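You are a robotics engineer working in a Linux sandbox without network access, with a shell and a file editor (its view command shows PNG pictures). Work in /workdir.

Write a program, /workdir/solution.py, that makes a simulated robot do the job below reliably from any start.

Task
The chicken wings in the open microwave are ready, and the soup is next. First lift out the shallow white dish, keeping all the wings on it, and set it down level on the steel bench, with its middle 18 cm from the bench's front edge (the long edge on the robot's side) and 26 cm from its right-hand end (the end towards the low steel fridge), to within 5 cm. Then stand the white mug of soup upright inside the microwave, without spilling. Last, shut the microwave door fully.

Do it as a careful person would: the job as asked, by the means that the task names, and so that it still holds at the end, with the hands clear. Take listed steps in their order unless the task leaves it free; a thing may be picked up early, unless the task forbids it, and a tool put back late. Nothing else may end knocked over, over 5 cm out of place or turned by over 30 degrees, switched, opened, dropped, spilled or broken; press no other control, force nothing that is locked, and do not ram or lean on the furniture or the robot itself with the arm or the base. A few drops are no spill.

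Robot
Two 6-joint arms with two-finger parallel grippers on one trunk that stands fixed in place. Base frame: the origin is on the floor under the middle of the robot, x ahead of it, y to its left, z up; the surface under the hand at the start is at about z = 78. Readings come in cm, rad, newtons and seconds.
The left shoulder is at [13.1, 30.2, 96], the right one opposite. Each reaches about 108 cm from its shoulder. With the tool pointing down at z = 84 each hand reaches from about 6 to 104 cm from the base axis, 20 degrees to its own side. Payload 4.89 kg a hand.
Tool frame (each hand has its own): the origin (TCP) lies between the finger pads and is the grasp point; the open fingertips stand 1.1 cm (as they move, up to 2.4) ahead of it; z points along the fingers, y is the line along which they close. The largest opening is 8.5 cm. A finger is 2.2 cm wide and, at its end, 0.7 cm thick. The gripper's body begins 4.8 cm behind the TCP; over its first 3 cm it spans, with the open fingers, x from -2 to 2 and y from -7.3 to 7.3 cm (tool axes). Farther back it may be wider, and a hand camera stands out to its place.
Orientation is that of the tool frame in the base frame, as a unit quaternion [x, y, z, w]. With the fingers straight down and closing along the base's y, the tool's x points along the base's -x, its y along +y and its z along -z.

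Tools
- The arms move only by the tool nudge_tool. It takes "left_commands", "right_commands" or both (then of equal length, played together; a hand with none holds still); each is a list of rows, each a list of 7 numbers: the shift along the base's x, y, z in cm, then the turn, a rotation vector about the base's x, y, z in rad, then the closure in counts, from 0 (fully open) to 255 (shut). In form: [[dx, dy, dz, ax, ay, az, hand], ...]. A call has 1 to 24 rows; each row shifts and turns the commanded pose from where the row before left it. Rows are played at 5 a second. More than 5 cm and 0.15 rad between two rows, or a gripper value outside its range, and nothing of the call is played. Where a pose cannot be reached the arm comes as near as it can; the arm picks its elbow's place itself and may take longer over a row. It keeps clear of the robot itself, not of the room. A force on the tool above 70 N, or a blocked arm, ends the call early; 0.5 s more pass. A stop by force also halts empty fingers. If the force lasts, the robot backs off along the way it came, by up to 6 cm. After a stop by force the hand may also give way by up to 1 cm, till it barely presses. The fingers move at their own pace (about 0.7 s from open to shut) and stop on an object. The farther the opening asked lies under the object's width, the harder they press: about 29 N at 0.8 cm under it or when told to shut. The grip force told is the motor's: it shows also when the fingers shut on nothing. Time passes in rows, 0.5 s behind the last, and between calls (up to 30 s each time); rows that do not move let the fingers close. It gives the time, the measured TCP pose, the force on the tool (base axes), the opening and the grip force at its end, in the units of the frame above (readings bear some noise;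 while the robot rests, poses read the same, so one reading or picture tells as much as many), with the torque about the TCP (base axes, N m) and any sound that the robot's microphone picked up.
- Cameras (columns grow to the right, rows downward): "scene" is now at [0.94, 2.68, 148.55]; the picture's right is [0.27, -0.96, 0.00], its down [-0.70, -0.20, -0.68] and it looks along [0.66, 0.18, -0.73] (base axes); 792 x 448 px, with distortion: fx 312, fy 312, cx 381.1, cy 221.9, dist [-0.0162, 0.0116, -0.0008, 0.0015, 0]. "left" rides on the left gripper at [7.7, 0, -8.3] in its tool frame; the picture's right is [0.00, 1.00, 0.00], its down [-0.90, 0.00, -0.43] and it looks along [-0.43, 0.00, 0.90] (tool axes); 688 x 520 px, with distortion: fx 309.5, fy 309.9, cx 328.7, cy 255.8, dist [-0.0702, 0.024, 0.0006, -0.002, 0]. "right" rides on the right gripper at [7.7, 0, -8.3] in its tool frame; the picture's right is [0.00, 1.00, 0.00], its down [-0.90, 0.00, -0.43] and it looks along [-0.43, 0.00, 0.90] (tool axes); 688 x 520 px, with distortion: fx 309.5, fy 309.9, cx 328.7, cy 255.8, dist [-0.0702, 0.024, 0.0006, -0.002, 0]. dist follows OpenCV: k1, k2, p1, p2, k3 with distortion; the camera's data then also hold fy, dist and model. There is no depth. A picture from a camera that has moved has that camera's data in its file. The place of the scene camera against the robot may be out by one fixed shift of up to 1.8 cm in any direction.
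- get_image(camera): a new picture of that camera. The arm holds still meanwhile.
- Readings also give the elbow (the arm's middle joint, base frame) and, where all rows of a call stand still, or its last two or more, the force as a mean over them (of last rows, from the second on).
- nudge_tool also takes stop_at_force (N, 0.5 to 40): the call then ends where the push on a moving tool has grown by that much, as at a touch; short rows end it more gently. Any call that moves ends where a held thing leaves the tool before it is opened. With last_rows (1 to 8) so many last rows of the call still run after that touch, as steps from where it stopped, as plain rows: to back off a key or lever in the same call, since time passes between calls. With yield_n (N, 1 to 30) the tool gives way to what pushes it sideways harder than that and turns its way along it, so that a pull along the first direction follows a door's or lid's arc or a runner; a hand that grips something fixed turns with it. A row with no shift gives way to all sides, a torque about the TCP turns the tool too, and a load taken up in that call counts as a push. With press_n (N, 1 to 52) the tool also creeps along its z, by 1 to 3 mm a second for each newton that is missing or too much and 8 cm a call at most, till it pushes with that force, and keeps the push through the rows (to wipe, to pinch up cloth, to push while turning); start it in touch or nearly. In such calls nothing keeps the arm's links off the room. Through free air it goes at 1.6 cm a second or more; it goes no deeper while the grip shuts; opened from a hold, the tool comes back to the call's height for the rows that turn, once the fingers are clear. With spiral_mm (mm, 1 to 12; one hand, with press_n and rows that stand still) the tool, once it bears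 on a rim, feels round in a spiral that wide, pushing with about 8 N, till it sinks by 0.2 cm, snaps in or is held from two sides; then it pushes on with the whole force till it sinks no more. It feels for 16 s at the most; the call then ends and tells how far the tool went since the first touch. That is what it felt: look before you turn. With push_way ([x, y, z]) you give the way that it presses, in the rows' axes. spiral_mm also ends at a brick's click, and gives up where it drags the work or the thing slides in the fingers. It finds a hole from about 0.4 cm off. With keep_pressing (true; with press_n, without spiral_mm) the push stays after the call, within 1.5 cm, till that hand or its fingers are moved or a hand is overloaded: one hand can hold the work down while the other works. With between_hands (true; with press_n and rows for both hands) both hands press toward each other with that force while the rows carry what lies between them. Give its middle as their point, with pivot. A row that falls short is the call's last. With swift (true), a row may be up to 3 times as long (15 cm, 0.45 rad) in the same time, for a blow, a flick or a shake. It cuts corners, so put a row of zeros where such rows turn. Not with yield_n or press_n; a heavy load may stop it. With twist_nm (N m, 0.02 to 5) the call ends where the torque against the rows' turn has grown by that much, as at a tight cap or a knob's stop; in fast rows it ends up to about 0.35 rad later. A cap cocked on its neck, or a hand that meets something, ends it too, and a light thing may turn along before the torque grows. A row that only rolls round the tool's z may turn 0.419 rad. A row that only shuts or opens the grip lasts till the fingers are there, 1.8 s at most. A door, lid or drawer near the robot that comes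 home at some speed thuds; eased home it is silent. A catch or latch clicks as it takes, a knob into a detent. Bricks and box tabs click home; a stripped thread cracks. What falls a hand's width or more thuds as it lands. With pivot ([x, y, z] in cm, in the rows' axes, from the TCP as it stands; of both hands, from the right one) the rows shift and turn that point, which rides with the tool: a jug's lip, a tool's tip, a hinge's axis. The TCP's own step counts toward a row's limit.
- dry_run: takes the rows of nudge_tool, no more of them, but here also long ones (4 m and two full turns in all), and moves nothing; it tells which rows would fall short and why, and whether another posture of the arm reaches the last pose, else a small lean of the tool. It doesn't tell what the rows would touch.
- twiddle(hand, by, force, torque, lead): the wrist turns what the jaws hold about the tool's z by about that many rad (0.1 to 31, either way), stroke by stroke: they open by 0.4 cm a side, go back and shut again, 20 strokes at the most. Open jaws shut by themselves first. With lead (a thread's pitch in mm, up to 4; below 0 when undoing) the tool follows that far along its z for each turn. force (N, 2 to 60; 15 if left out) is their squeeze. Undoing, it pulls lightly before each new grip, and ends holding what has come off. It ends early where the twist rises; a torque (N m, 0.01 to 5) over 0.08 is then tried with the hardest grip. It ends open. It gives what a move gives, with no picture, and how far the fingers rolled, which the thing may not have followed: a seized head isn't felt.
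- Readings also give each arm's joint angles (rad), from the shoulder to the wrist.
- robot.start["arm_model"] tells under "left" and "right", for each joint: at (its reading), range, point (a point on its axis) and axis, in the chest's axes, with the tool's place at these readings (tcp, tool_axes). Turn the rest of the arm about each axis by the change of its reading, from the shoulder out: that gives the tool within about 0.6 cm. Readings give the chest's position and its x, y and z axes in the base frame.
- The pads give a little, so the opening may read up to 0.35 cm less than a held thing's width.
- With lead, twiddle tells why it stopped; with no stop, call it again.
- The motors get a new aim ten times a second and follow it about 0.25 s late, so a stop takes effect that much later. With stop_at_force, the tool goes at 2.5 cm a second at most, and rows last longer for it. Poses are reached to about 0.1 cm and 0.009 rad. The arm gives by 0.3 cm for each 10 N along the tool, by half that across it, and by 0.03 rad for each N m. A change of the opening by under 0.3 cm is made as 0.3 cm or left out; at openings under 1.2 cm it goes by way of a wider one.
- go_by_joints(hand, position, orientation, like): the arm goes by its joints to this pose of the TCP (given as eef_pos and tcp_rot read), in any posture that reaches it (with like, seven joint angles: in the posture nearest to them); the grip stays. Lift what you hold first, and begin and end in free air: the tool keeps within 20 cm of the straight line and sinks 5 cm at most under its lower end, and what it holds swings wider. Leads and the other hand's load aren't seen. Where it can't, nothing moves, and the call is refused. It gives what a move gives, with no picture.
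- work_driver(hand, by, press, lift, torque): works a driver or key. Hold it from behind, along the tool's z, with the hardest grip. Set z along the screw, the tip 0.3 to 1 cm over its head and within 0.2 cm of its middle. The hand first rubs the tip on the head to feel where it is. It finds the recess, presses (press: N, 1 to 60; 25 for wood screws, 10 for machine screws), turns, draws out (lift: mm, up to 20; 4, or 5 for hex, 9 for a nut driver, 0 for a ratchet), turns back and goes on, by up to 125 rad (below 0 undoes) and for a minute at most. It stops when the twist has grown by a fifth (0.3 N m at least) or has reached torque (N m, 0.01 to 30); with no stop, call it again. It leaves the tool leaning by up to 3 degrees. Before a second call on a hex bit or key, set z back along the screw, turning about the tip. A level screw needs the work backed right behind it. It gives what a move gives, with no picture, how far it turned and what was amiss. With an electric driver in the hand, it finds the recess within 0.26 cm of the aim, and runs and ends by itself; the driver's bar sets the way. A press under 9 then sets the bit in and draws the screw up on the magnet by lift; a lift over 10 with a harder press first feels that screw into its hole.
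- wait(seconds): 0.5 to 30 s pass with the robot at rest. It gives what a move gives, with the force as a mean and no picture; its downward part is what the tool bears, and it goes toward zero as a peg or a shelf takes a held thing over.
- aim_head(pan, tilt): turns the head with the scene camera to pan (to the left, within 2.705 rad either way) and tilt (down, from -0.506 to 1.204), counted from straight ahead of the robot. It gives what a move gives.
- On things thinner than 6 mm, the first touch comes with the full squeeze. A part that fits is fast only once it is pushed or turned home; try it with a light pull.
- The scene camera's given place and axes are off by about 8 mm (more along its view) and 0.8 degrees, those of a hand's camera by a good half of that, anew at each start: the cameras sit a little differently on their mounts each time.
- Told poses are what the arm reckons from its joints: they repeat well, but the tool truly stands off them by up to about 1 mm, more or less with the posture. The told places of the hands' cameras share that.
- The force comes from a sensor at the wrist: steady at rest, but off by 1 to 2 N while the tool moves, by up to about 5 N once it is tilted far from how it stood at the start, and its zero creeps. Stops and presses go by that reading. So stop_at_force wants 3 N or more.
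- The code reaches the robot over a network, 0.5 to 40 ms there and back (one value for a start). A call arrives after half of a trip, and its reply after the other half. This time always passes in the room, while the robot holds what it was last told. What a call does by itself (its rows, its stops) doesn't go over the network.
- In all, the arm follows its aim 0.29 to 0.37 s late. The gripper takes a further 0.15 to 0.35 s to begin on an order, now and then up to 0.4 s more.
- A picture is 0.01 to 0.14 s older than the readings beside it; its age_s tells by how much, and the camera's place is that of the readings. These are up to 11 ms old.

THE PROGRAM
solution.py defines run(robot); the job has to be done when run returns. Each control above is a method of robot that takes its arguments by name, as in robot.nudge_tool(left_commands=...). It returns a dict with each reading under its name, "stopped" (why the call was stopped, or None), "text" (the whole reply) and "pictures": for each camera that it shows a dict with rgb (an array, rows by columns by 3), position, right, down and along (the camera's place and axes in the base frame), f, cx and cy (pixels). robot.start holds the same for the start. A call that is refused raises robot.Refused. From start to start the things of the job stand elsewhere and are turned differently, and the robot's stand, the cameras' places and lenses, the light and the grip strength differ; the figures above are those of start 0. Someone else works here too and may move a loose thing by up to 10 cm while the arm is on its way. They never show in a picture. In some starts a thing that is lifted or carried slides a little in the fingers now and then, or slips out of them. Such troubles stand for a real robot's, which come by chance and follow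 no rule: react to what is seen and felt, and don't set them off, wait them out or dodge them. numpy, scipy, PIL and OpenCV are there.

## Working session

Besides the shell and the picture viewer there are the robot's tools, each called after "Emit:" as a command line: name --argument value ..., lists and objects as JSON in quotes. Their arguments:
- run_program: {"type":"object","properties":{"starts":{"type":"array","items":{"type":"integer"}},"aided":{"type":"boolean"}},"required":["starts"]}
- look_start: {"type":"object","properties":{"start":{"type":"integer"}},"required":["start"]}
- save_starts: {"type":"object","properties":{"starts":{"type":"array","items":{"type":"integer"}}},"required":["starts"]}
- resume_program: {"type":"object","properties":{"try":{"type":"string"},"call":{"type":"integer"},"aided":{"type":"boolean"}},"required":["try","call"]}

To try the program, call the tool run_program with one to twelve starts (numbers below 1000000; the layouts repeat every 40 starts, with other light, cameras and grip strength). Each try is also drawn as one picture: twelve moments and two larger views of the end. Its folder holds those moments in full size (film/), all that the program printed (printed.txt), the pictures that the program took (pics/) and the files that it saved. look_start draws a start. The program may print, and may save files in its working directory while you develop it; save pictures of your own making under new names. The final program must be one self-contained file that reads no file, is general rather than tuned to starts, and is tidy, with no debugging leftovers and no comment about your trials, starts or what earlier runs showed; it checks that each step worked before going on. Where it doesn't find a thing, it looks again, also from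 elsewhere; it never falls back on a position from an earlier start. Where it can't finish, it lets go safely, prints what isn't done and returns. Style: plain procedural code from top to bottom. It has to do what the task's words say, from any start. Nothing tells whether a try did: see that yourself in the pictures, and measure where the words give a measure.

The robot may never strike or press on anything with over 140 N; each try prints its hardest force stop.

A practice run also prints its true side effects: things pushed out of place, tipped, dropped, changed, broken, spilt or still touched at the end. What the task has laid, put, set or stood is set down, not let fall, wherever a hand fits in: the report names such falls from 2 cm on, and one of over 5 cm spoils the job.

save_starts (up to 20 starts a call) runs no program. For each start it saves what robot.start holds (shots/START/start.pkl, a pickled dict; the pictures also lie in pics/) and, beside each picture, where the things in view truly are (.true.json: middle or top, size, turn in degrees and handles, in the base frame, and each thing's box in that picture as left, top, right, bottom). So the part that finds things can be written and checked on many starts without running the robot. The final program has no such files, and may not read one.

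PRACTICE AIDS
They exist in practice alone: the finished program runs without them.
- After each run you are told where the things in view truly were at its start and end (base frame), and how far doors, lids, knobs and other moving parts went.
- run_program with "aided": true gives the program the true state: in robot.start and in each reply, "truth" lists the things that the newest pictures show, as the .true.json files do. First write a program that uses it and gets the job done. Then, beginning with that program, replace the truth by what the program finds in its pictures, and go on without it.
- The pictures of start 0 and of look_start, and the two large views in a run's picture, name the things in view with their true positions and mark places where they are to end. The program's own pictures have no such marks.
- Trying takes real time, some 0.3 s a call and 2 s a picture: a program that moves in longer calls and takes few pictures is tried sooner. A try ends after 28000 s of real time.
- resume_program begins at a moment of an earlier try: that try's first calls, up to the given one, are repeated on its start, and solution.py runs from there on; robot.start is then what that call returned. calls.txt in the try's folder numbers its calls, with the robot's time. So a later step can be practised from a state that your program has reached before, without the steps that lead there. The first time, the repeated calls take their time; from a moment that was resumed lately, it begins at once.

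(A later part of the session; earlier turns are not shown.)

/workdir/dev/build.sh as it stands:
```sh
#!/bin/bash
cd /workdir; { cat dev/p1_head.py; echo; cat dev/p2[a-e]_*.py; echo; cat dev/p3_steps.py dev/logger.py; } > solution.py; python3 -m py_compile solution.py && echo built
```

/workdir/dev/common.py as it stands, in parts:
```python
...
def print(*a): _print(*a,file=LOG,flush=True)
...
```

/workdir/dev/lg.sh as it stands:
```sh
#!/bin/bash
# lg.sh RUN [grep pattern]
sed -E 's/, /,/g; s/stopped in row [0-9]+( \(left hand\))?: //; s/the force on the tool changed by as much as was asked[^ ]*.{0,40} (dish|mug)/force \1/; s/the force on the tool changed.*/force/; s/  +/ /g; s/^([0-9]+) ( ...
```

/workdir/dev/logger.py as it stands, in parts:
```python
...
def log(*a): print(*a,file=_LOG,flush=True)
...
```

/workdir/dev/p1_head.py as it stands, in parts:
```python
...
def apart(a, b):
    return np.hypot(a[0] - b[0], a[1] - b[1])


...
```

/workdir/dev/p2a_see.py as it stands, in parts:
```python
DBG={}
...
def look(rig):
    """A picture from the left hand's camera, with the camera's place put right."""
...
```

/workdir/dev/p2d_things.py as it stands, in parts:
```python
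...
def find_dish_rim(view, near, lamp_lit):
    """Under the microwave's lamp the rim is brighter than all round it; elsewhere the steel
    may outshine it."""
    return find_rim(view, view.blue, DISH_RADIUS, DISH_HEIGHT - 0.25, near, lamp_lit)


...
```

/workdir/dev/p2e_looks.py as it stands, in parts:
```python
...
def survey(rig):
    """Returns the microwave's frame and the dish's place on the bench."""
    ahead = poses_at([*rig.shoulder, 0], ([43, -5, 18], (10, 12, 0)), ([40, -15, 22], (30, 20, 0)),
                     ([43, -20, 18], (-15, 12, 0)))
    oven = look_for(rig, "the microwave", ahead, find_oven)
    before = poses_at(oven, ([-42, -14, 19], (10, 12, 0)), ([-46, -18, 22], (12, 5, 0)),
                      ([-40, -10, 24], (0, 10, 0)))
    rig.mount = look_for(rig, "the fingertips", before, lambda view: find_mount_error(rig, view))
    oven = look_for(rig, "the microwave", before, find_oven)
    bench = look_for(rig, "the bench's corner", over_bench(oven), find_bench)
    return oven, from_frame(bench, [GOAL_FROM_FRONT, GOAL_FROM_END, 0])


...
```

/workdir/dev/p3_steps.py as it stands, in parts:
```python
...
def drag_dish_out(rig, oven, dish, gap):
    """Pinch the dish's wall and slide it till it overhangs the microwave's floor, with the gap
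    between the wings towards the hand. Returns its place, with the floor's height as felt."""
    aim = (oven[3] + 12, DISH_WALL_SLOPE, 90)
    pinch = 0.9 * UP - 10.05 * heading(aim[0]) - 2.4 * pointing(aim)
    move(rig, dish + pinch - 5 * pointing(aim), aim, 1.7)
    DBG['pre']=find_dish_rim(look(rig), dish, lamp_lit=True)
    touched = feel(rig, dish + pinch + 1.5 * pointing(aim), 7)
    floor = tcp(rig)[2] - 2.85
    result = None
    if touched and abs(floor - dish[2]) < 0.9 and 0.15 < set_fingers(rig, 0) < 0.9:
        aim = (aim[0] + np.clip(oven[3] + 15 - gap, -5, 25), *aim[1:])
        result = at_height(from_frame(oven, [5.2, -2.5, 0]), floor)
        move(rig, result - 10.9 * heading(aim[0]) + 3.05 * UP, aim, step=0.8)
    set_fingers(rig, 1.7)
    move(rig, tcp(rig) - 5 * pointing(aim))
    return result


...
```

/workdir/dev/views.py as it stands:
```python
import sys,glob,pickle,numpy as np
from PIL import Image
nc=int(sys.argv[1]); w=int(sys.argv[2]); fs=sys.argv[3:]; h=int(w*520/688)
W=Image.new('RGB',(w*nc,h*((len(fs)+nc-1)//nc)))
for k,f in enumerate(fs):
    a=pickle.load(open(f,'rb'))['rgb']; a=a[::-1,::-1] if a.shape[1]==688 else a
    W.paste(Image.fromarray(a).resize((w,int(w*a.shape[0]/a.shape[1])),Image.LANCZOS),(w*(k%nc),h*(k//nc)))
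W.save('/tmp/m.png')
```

```bash
cd /workdir; for r in runs/018_*; do echo $r; grep -E 'SEE' $r/log.txt | sed 's/, /,/g; s/   SEE find_//'; done; dev/lg.sh 018_start0 'dish|flip' | grep -v -E 'SEE|PIC|mug_' | cut -c1-140 | head -42; ls runs/018_start0/*.pkl | xargs -n1 basename | tr '\n' ' '; python3 dev/views.py 4 480 $(ls runs/018_start0/*.pkl | sed -n '1p;4,6p;8,20p')
```

```text
runs/018_start0
oven [97.39,39.11,94.84,0.06] q [0.9]
mount_error [-0.56,-0.13,0.93] q [0.93]
oven [98.57,39.06,95.15,0.21] q [0.87]
bench [24.6,-16.05,78.0,1.04] q [0.82,0.71]
dish_rim [111.18,36.26,95.11] err [-0.02,-0.14,-0.19] q [0.96,0.91]
gap -4.79 err -4.79 q []
dish_rim [111.24,36.22,95.17] err [0.04,-0.18,-0.13] q [0.81,0.73]
mug_rim [38.19,29.62,77.81] err [0.1,-0.01,-0.19] q [1.0,1.0]
free_spot [71.91,28.96,78.0] q []
mug_rim [38.18,29.6,77.9] err [0.09,-0.02,-0.1] q [1.0,1.0]
mug_rim [38.1,29.52,78.14] err [0.01,-0.11,0.14] q [1.0,1.0]
handle 43.0 err 1.0 q [0.6,0.15]
mug_rim [38.19,29.71,77.98] err [0.11,0.08,-0.02] q [1.0,0.99]
dish_rim [103.71,36.67,95.1] err [-0.09,-0.23,-0.2] q [0.91,0.8]
gap 10.21 err -10.79 q []
dish_rim [104.12,37.13,95.13] err [0.32,0.23,-0.17] q [0.79,0.94]
dish_rim [40.88,9.88,77.83] err [0.08,-0.12,-0.17] q [0.92,0.93]
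mug_rim [71.85,28.91,77.98] err [0.06,-0.03,-0.02] q [1.0,0.97]
mug_rim [108.42,36.7,94.94] err [0.14,-0.04,-0.46] q [0.94,0.96]
door_angle 84.5 q [0.82]
runs/018_start3
oven [98.14,53.64,95.22,-0.29] q [0.87]
mount_error [-0.4,0.13,0.52] q [0.88]
oven [98.74,53.82,95.51,-0.09] q [0.83]
bench [24.75,-1.21,78.0,0.34] q [0.89,0.95]
dish_rim [111.11,51.26,95.07] err [-0.19,-0.14,-0.23] q [0.89,0.55]
gap -6.09 err -6.09 q []
dish_rim [111.08,51.21,95.18] err [-0.22,-0.19,-0.12] q [0.66,0.65]
mug_rim [27.29,68.95,77.95] err [-0.04,-0.55,-0.05] q [1.0,1.0]
dish_rim [103.87,51.32,95.08] err [-0.13,-0.18,-0.22] q [0.87,0.51]
gap 13.91 err -8.09 q []
dish_rim [104.23,51.83,95.53] err [0.23,0.33,0.23] q [0.72,0.82]
dish_rim [41.92,24.11,77.91] err [0.22,-0.19,-0.09] q [0.97,0.95]
free_spot [72.03,43.86,78.0] q []
mug_rim [27.26,68.98,77.96] err [-0.08,-0.52,-0.04] q [1.0,1.0]
mug_rim [27.36,69.35,78.16] err [0.03,-0.15,0.16] q [1.0,1.0]
handle 93.0 err 2.0 q [0.45,0.27]
mug_rim [27.34,69.65,77.99] err [0.01,0.15,-0.01] q [0.97,0.95]
mug_rim [71.99,43.8,78.02] err [0.12,-0.01,0.02] q [1.0,0.95]
mug_rim [108.39,51.36,94.97] err [-0.07,0.05,-0.43] q [0.96,0.86]
door_angle 84.0 q [0.72]
1 park_right_arm/run 2.9 p [34.99,43.82,129.58] F [-0.2,-0.2,0.4] w 8.53 gf 0.0 dish[111.2,36.4,96.7]-90/0 mug[39.5,30.9,82.7]42/0 wt []
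2 look_for 6.5 p [48.94,37.01,113.98] F [3.1,-0.2,0.2] w 8.53 gf 0.0 dish[111.2,36.4,96.7]-90/0 mug[39.5,30.9,82.7]42/0 wt []
4 look_for 8.5 p [55.43,25.06,113.81] F [3.2,0.3,0.3] w 8.53 gf 0.0 dish[111.2,36.4,96.7]-90/0 mug[39.5,30.9,82.7]42/0 wt []
6 look_for 9.6 p [55.44,25.06,113.81] F [3.5,0.5,-0.3] w 8.53 gf 0.1 dish[111.2,36.4,96.7]-90/0 mug[39.5,30.9,82.7]42/0 wt []
8 look_for 13.4 p [36.7,19.77,118.19] F [0.2,-0.1,0.2] w 8.53 gf 0.1 dish[111.2,36.4,96.7]-90/0 mug[39.5,30.9,82.7]42/0 wt []
10 look_for 19.8 p [86.61,33.04,110.14] F [1.1,-0.3,0.7] w 8.53 gf 0.0 dish[111.2,36.4,96.7]-90/0 mug[39.5,30.9,82.7]42/0 wt [0]
12 drag_dish_out 21.8 p [97.92,33.44,102.51] F [0.8,-0.7,0.2] w 1.72 gf 0.1 dish[111.2,36.4,96.7]-90/0 mug[39.5,30.9,82.7]42/0 wt [0,0]
14 feel:drag_dish_out 26.7 p [100.5,33.97,97.97] F [1.6,-0.2,1.9] w 1.72 gf 0.0 STOP force mug[39.5,30.9,82.7]42/0 wt [0,0]
15 set_fingers:drag_dish_out 28.5 p [100.46,33.95,97.92] F [3.7,-0.1,2.4] w 0.4 gf 25.9 dish[111.1,36.5,96.7]-89/0 mug[39.5,30.9,82.7]42/0 w
16 drag_dish_out 31.7 p [94.64,30.81,97.96] F [1.3,0.3,-4.5] w 0.4 gf 26.0 dish[103.8,36.9,96.7]-69/0 mug[39.5,30.9,82.7]42/0 wt [0,0]
17 set_fingers:drag_dish_out 34.0 p [94.64,30.82,98.01] F [0.7,-0.1,0.8] w 1.68 gf 0.1 dish[103.8,36.9,96.7]-69/0 mug[39.5,30.9,82.7]42/0 wt
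18 drag_dish_out 35.0 p [92.57,29.5,102.54] F [1.1,-0.2,0.4] w 1.68 gf 0.2 dish[103.8,36.9,96.7]-69/0 mug[39.5,30.9,82.7]42/0 wt [0,0]
19 look_for 38.2 p [64.6,24.65,110.36] F [0.8,-0.3,0.1] w 8.53 gf 0.1 dish[103.8,36.9,96.7]-69/0 mug[39.5,30.9,82.7]42/0 wt []
20 look_for 41.4 p [36.7,19.87,118.22] F [0.1,-0.4,0.0] w 8.53 gf 0.0 dish[103.8,36.9,96.7]-69/0 mug[39.5,30.9,82.7]42/0 wt []
22 look_for 44.2 p [60.63,26.9,111.12] F [0.0,-0.1,0.4] w 8.53 gf 0.0 dish[103.8,36.9,96.7]-69/0 mug[39.5,30.9,82.7]42/0 wt []
24 look_for 46.9 p [36.65,19.88,118.14] F [-0.4,-0.2,-0.2] w 8.53 gf 0.2 dish[103.8,36.9,96.7]-69/0 mug[39.5,30.9,82.7]42/0 wt []
31 grasp_mug 58.6 p [38.21,29.73,90.99] F [-0.1,-0.5,1.0] w 8.53 gf 0.0 dish[103.8,36.9,96.7]-69/0 mug[39.5,30.9,82.7]42/0 wt []
32 feel:grasp_mug 62.1 p [38.21,29.73,84.41] F [-0.4,-0.8,0.6] w 8.53 gf 0.0 dish[103.8,36.9,96.7]-69/0 mug[39.5,30.9,82.7]42/0 wt []
33 set_fingers:grasp_mug 63.9 p [38.2,29.73,84.42] F [-0.7,-0.8,0.8] w 7.68 gf 28.7 dish[103.8,36.9,96.7]-69/0 mug[39.5,30.9,82.7]42/0 wt []
34 carry_mug/grasp_mug 65.5 p [38.2,29.68,86.67] F [-0.1,-0.1,-4.8] w 7.68 gf 28.6 dish[103.8,36.9,96.7]-69/0 mug[39.5,30.8,85.0]42/1 wt []
35 carry_mug/stage_mug 67.2 p [40.55,28.91,86.68] F [-0.4,0.0,-4.3] w 7.68 gf 28.7 dish[103.8,36.9,96.7]-69/0 mug[42.3,29.4,85.0]17/0 wt []
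36 carry_mug/stage_mug 69.4 p [51.09,28.88,86.67] F [-0.7,-0.7,-4.0] w 7.72 gf 28.2 dish[103.8,36.9,96.7]-69/0 mug[52.8,29.4,85.0]16/0 wt []
37 carry_mug/stage_mug 71.6 p [61.54,28.88,86.66] F [-0.2,-0.5,-4.2] w 7.72 gf 28.2 dish[103.8,36.9,96.7]-69/0 mug[63.2,29.4,85.0]16/0 wt [0
38 carry_mug/stage_mug 73.8 p [71.84,28.93,86.69] F [-0.6,-0.6,-4.6] w 7.68 gf 27.8 dish[103.8,36.9,96.7]-69/0 mug[73.5,29.5,85.0]17/0 wt [0
40 set_fingers:stand_mug 78.4 p [71.89,28.96,84.38] F [-0.8,-0.5,0.5] w 8.53 gf 0.1 dish[103.8,36.9,96.7]-69/0 mug[73.6,29.5,82.7]17/0 wt [0
41 stage_mug 81.2 p [71.85,28.95,98.03] F [-0.7,-0.3,0.2] w 8.53 gf 0.0 dish[103.8,36.9,96.7]-69/0 mug[73.6,29.5,82.7]17/0 wt [0,0]
42 look_for 86.5 p [86.52,32.98,110.19] F [0.9,-0.6,0.5] w 8.53 gf 0.0 dish[103.8,36.9,96.7]-69/0 mug[73.6,29.5,82.7]17/0 wt [0,0]
44 flip_wrist 91.2 p [64.83,14.3,108.57] F [1.0,-1.1,-0.9] w 8.53 gf 0.1 dish[103.8,36.9,96.7]-69/0 mug[73.6,29.5,82.7]17/0 wt []
45 flip_wrist 95.8 p [43.07,-4.33,106.86] F [-0.3,-0.4,-1.9] w 8.53 gf 0.0 dish[103.8,36.9,96.7]-69/0 mug[73.6,29.5,82.7]17/0 wt []
46 flip_wrist/take_dish_out 97.6 p [43.04,-4.33,127.38] F [0.7,-0.1,-4.2] w 8.53 gf 0.1 dish[103.8,36.9,96.7]-69/0 mug[73.6,29.5,82.7]17/0 w
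47 take_dish_out 102.2 p [55.83,10.29,118.76] F [2.8,-0.8,-3.2] w 8.53 gf 0.0 dish[103.8,36.9,96.7]-69/0 mug[73.6,29.5,82.7]17/0 wt []
48 take_dish_out 106.9 p [68.66,24.85,110.22] F [3.3,0.3,0.0] w 8.53 gf 0.0 dish[103.8,36.9,96.7]-69/0 mug[73.6,29.5,82.7]17/0 wt []
49 take_dish_out 108.7 p [81.2,31.88,109.07] F [2.9,-0.1,0.0] w 8.53 gf 0.0 dish[103.8,36.9,96.7]-69/0 mug[73.6,29.5,82.7]17/0 wt [0,0]
51 clamp_dish 110.6 p [88.98,33.81,96.63] F [3.4,0.6,0.4] w 4.44 gf 0.0 dish[103.8,36.9,96.7]-69/0 mug[73.6,29.5,82.7]17/0 wt [0,0]
52 feel:clamp_dish 114.2 p [94.81,35.17,96.64] F [3.2,0.2,-0.3] w 4.44 gf 0.1 dish[103.8,36.9,96.7]-69/0 mug[73.6,29.5,82.7]17/0 wt [0,0]
53 clamp_dish 115.3 p [94.93,35.11,96.52] F [3.1,0.5,-0.2] w 4.44 gf 0.1 dish[103.8,36.9,96.7]-69/0 mug[73.6,29.5,82.7]17/0 wt [0,0]
54 set_fingers:clamp_dish 118.2 p [94.89,35.13,96.44] F [3.5,0.3,-0.1] w 2.52 gf 18.2 dish[103.7,36.9,96.7]-69/0 mug[73.6,29.5,82.7]17/0 wt 
55 clamp_dish/take_dish_out 120.4 p [94.83,35.18,99.62] F [3.5,0.6,-6.5] w 2.52 gf 18.6 dish[103.6,36.9,100.1]-69/2 mug[73.6,29.5,82.7]17/0 
56 carry_dish 125.6 p [33.97,11.02,99.62] F [3.4,0.1,-6.9] w 2.52 gf 15.9 dish[42.9,9.9,99.3]-87/3 mug[73.6,29.5,82.7]17/0 wt [3,3]
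57 lay_dish_down 129.2 p [33.92,11.06,84.99] F [3.3,0.1,-6.7] w 2.52 gf 16.3 dish[42.7,9.9,83.3]-87/12 mug[73.6,29.5,82.7]17/0 wt [12,12]
58 feel:lay_dish_down 131.2 p [33.99,11.03,83.33] F [3.0,0.1,-6.2] w 2.52 gf 16.6 dish[42.7,9.9,81.6]-87/12 mug[73.6,29.5,82.7]17/0 wt [12,1
59 lay_dish_down/carry_dish 134.5 p [35.52,10.84,83.34] F [1.8,-0.1,-3.3] w 7.08 gf 1.4 dish[43.0,9.9,80.5]-87/7 mug[73.6,29.5,82.7]17/0 wt 
01_microwave.pkl 02_fingertips.pkl 03_microwave.pkl 04_benchs_corner.pkl 05_dish_in_microwave.pkl 06_drag_dish_out.pkl 07_mug.pkl 08_a_free_spot_before.pkl 09_mug.pkl 10_look_at_mug_from_a.pkl 11_look_at_mug_from_a.pkl 12_dish_in_microwave.pkl 13_take_dish_out.pkl 14_dish_on_bench.pkl 15_put_mug_in.pkl 16_mug_upright_in_mic.pkl 17_door.pkl 
```

View /tmp/m.png

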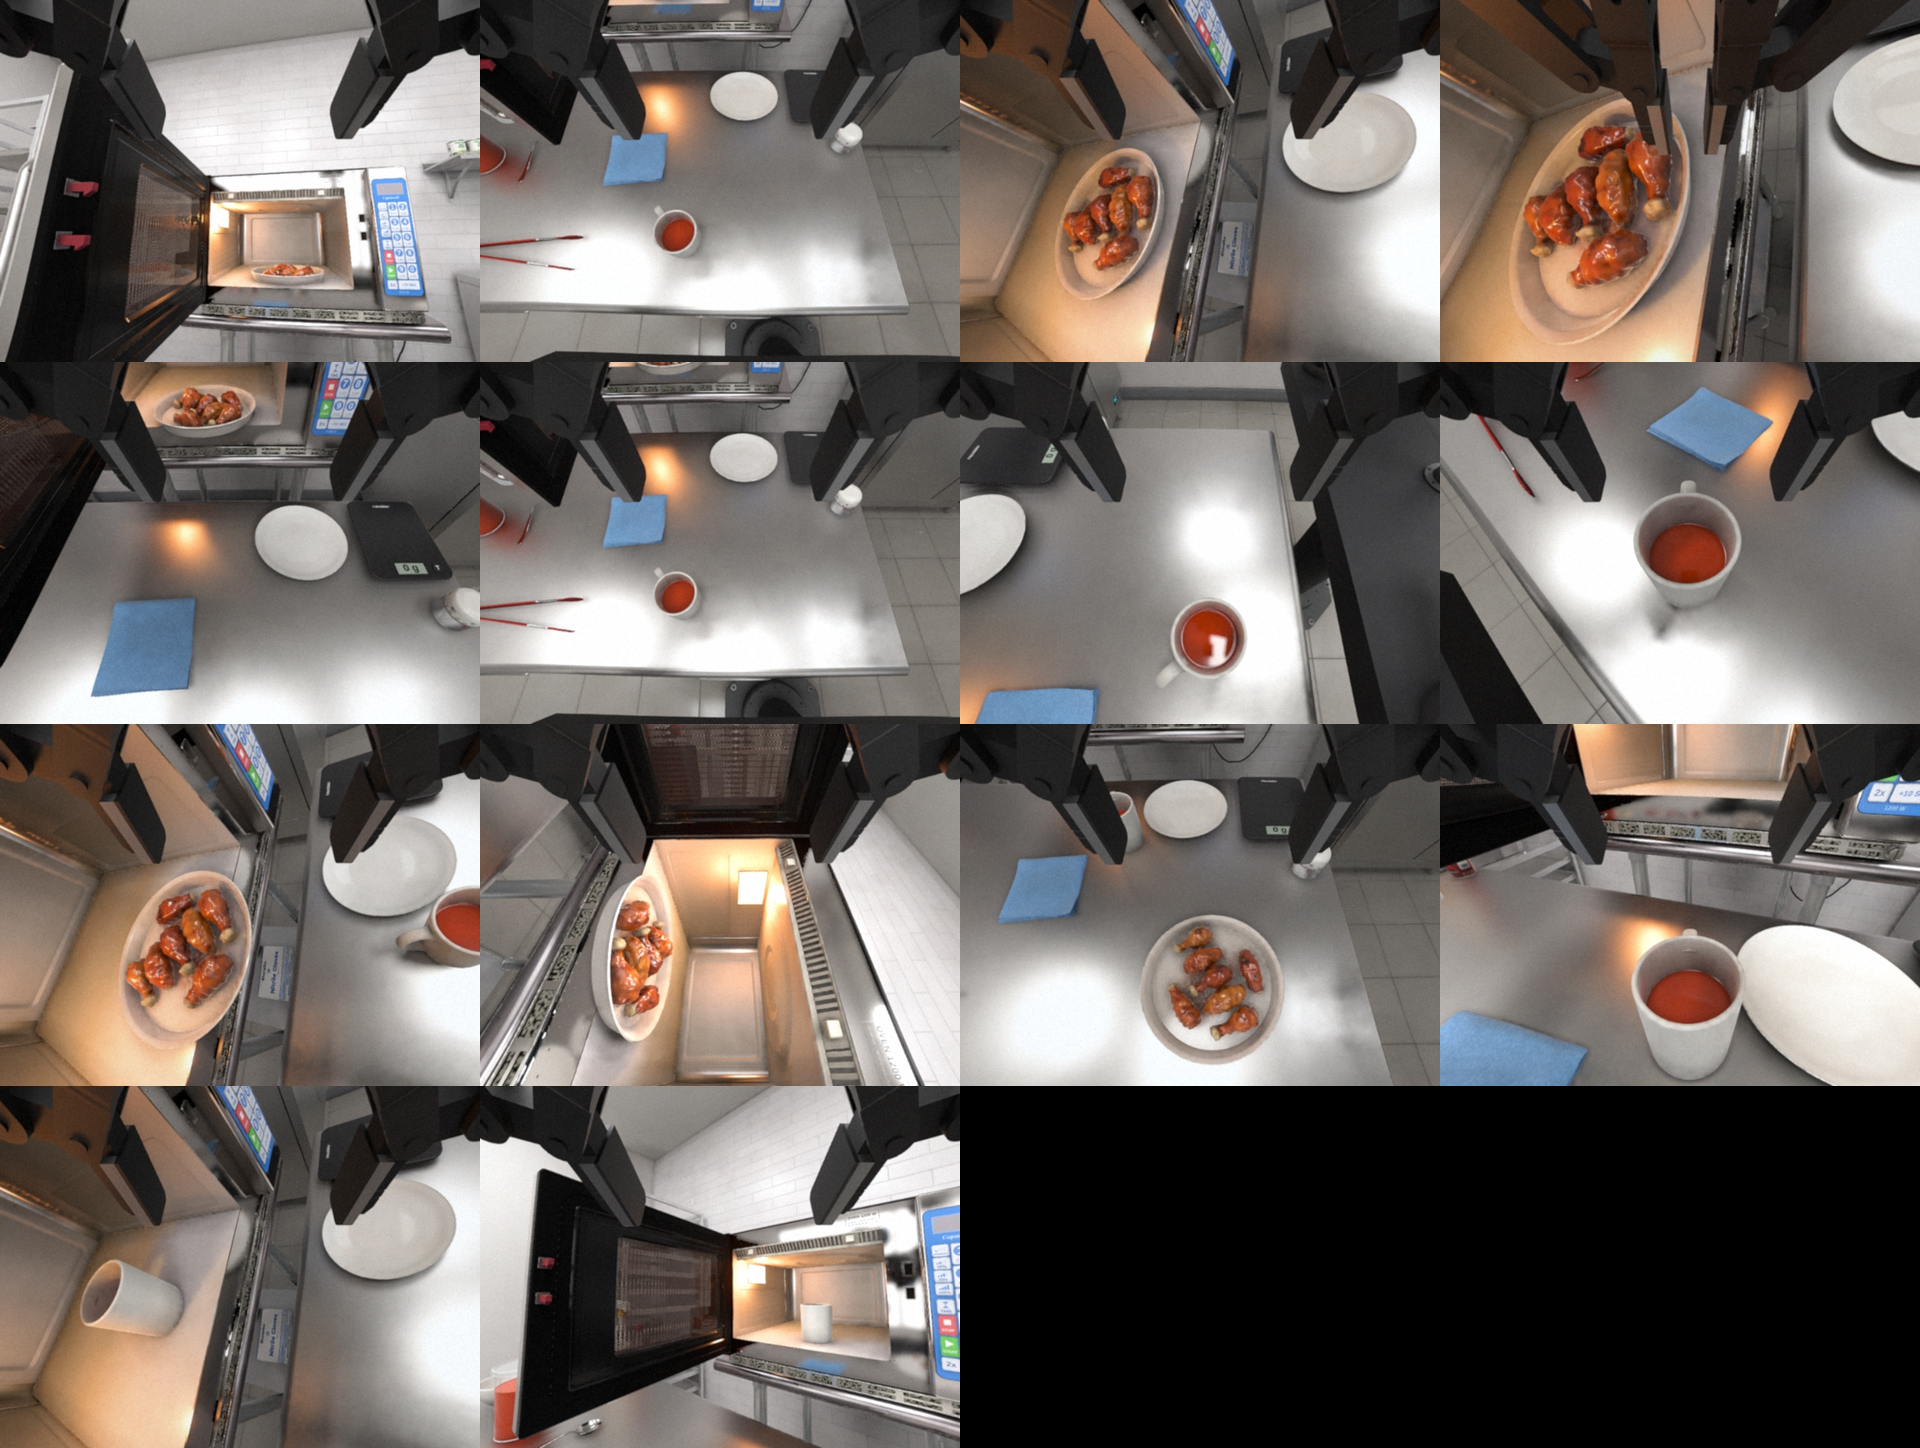

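```bash
cd /workdir; python3 - <<'E'
s=open('dev/p2e_looks.py').read()
s=s.replace('''([43, -5, 18], (10, 12, 0)), ([40, -15, 22], (30, 20, 0)),
                     ([43, -20, 18], (-15, 12, 0)))''','''([48, -15, 19], (10, 12, 0)),
                     ([45, -25, 24], (30, 20, 0)), ([48, -30, 19], (-15, 12, 0)))''')
open('dev/p2e_looks.py','w').write(s)
s=open('dev/p3_steps.py').read()
s=s.replace('''    DBG['pre']=find_dish_rim(look(rig), dish, lamp_lit=True)
''','''    closer = find_dish_rim(look(rig), dish, lamp_lit=True)
    if closer is None or apart(closer, dish) > 0.6:
        return None
''')
open('dev/p3_steps.py','w').write(s)
E
dev/build.sh
cat > dev/stats.py <<'E'
import sys,re,collections,numpy as np,os
S=collections.defaultdict(list)
for r in sys.argv[1:]:
    pic='';prev=''; ev=[]
    for l in open(r+'/log.txt'):
        if ' PIC ' in l: pic=l.split()[-1]; pic+='2' if pic==prev and 'look_at' in pic else ''; prev=pic; n=l.split()[-2]; continue
        m=re.match(r'\s+SEE find_(\w+) (None|\[.*?\]|\S+)(?: err (\[.*?\]|\S+))? q (\[.*?\])',l)
        if not m: continue
        name,val,err,q=m.groups(); q=eval(q)
        if val=='None': ev.append(f'{n}:{pic}/{name} None {l.split(" q ")[1].strip()}'); continue
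        e=list(np.atleast_1d(eval(err))) if err else []
        if name=='oven': v=eval(val); e=[v[0]-98.7,(v[1]+8.95-43+2.5)%5-2.5,v[2]-95.3,v[3]]
        if name=='bench': v=eval(val); e=[v[0]-24.5,(v[1]+64-43+2.5)%5-2.5,v[3]]
        if name=='door_angle': e=[float(val)-85]
        if name=='handle': q=q+[q[0]/max(q[1],.01)]
        S[(pic+('1' if n=='1' else ''),name,len(e))].append(e+q)
    if ev: print(os.path.basename(r),*ev,sep='\n    ')
np.set_printoptions(precision=2,suppress=True,linewidth=200)
for (p,n,k),a in S.items():
    a=np.array(a); print(f'{p[:14]:14s} {n:10s} {len(a):3d}',*(['mean',a[:,:k].mean(0),'max',abs(a[:,:k]).max(0)] if k else []),'qmin',a[:,k:].min(0))
E
```

```text
built
```

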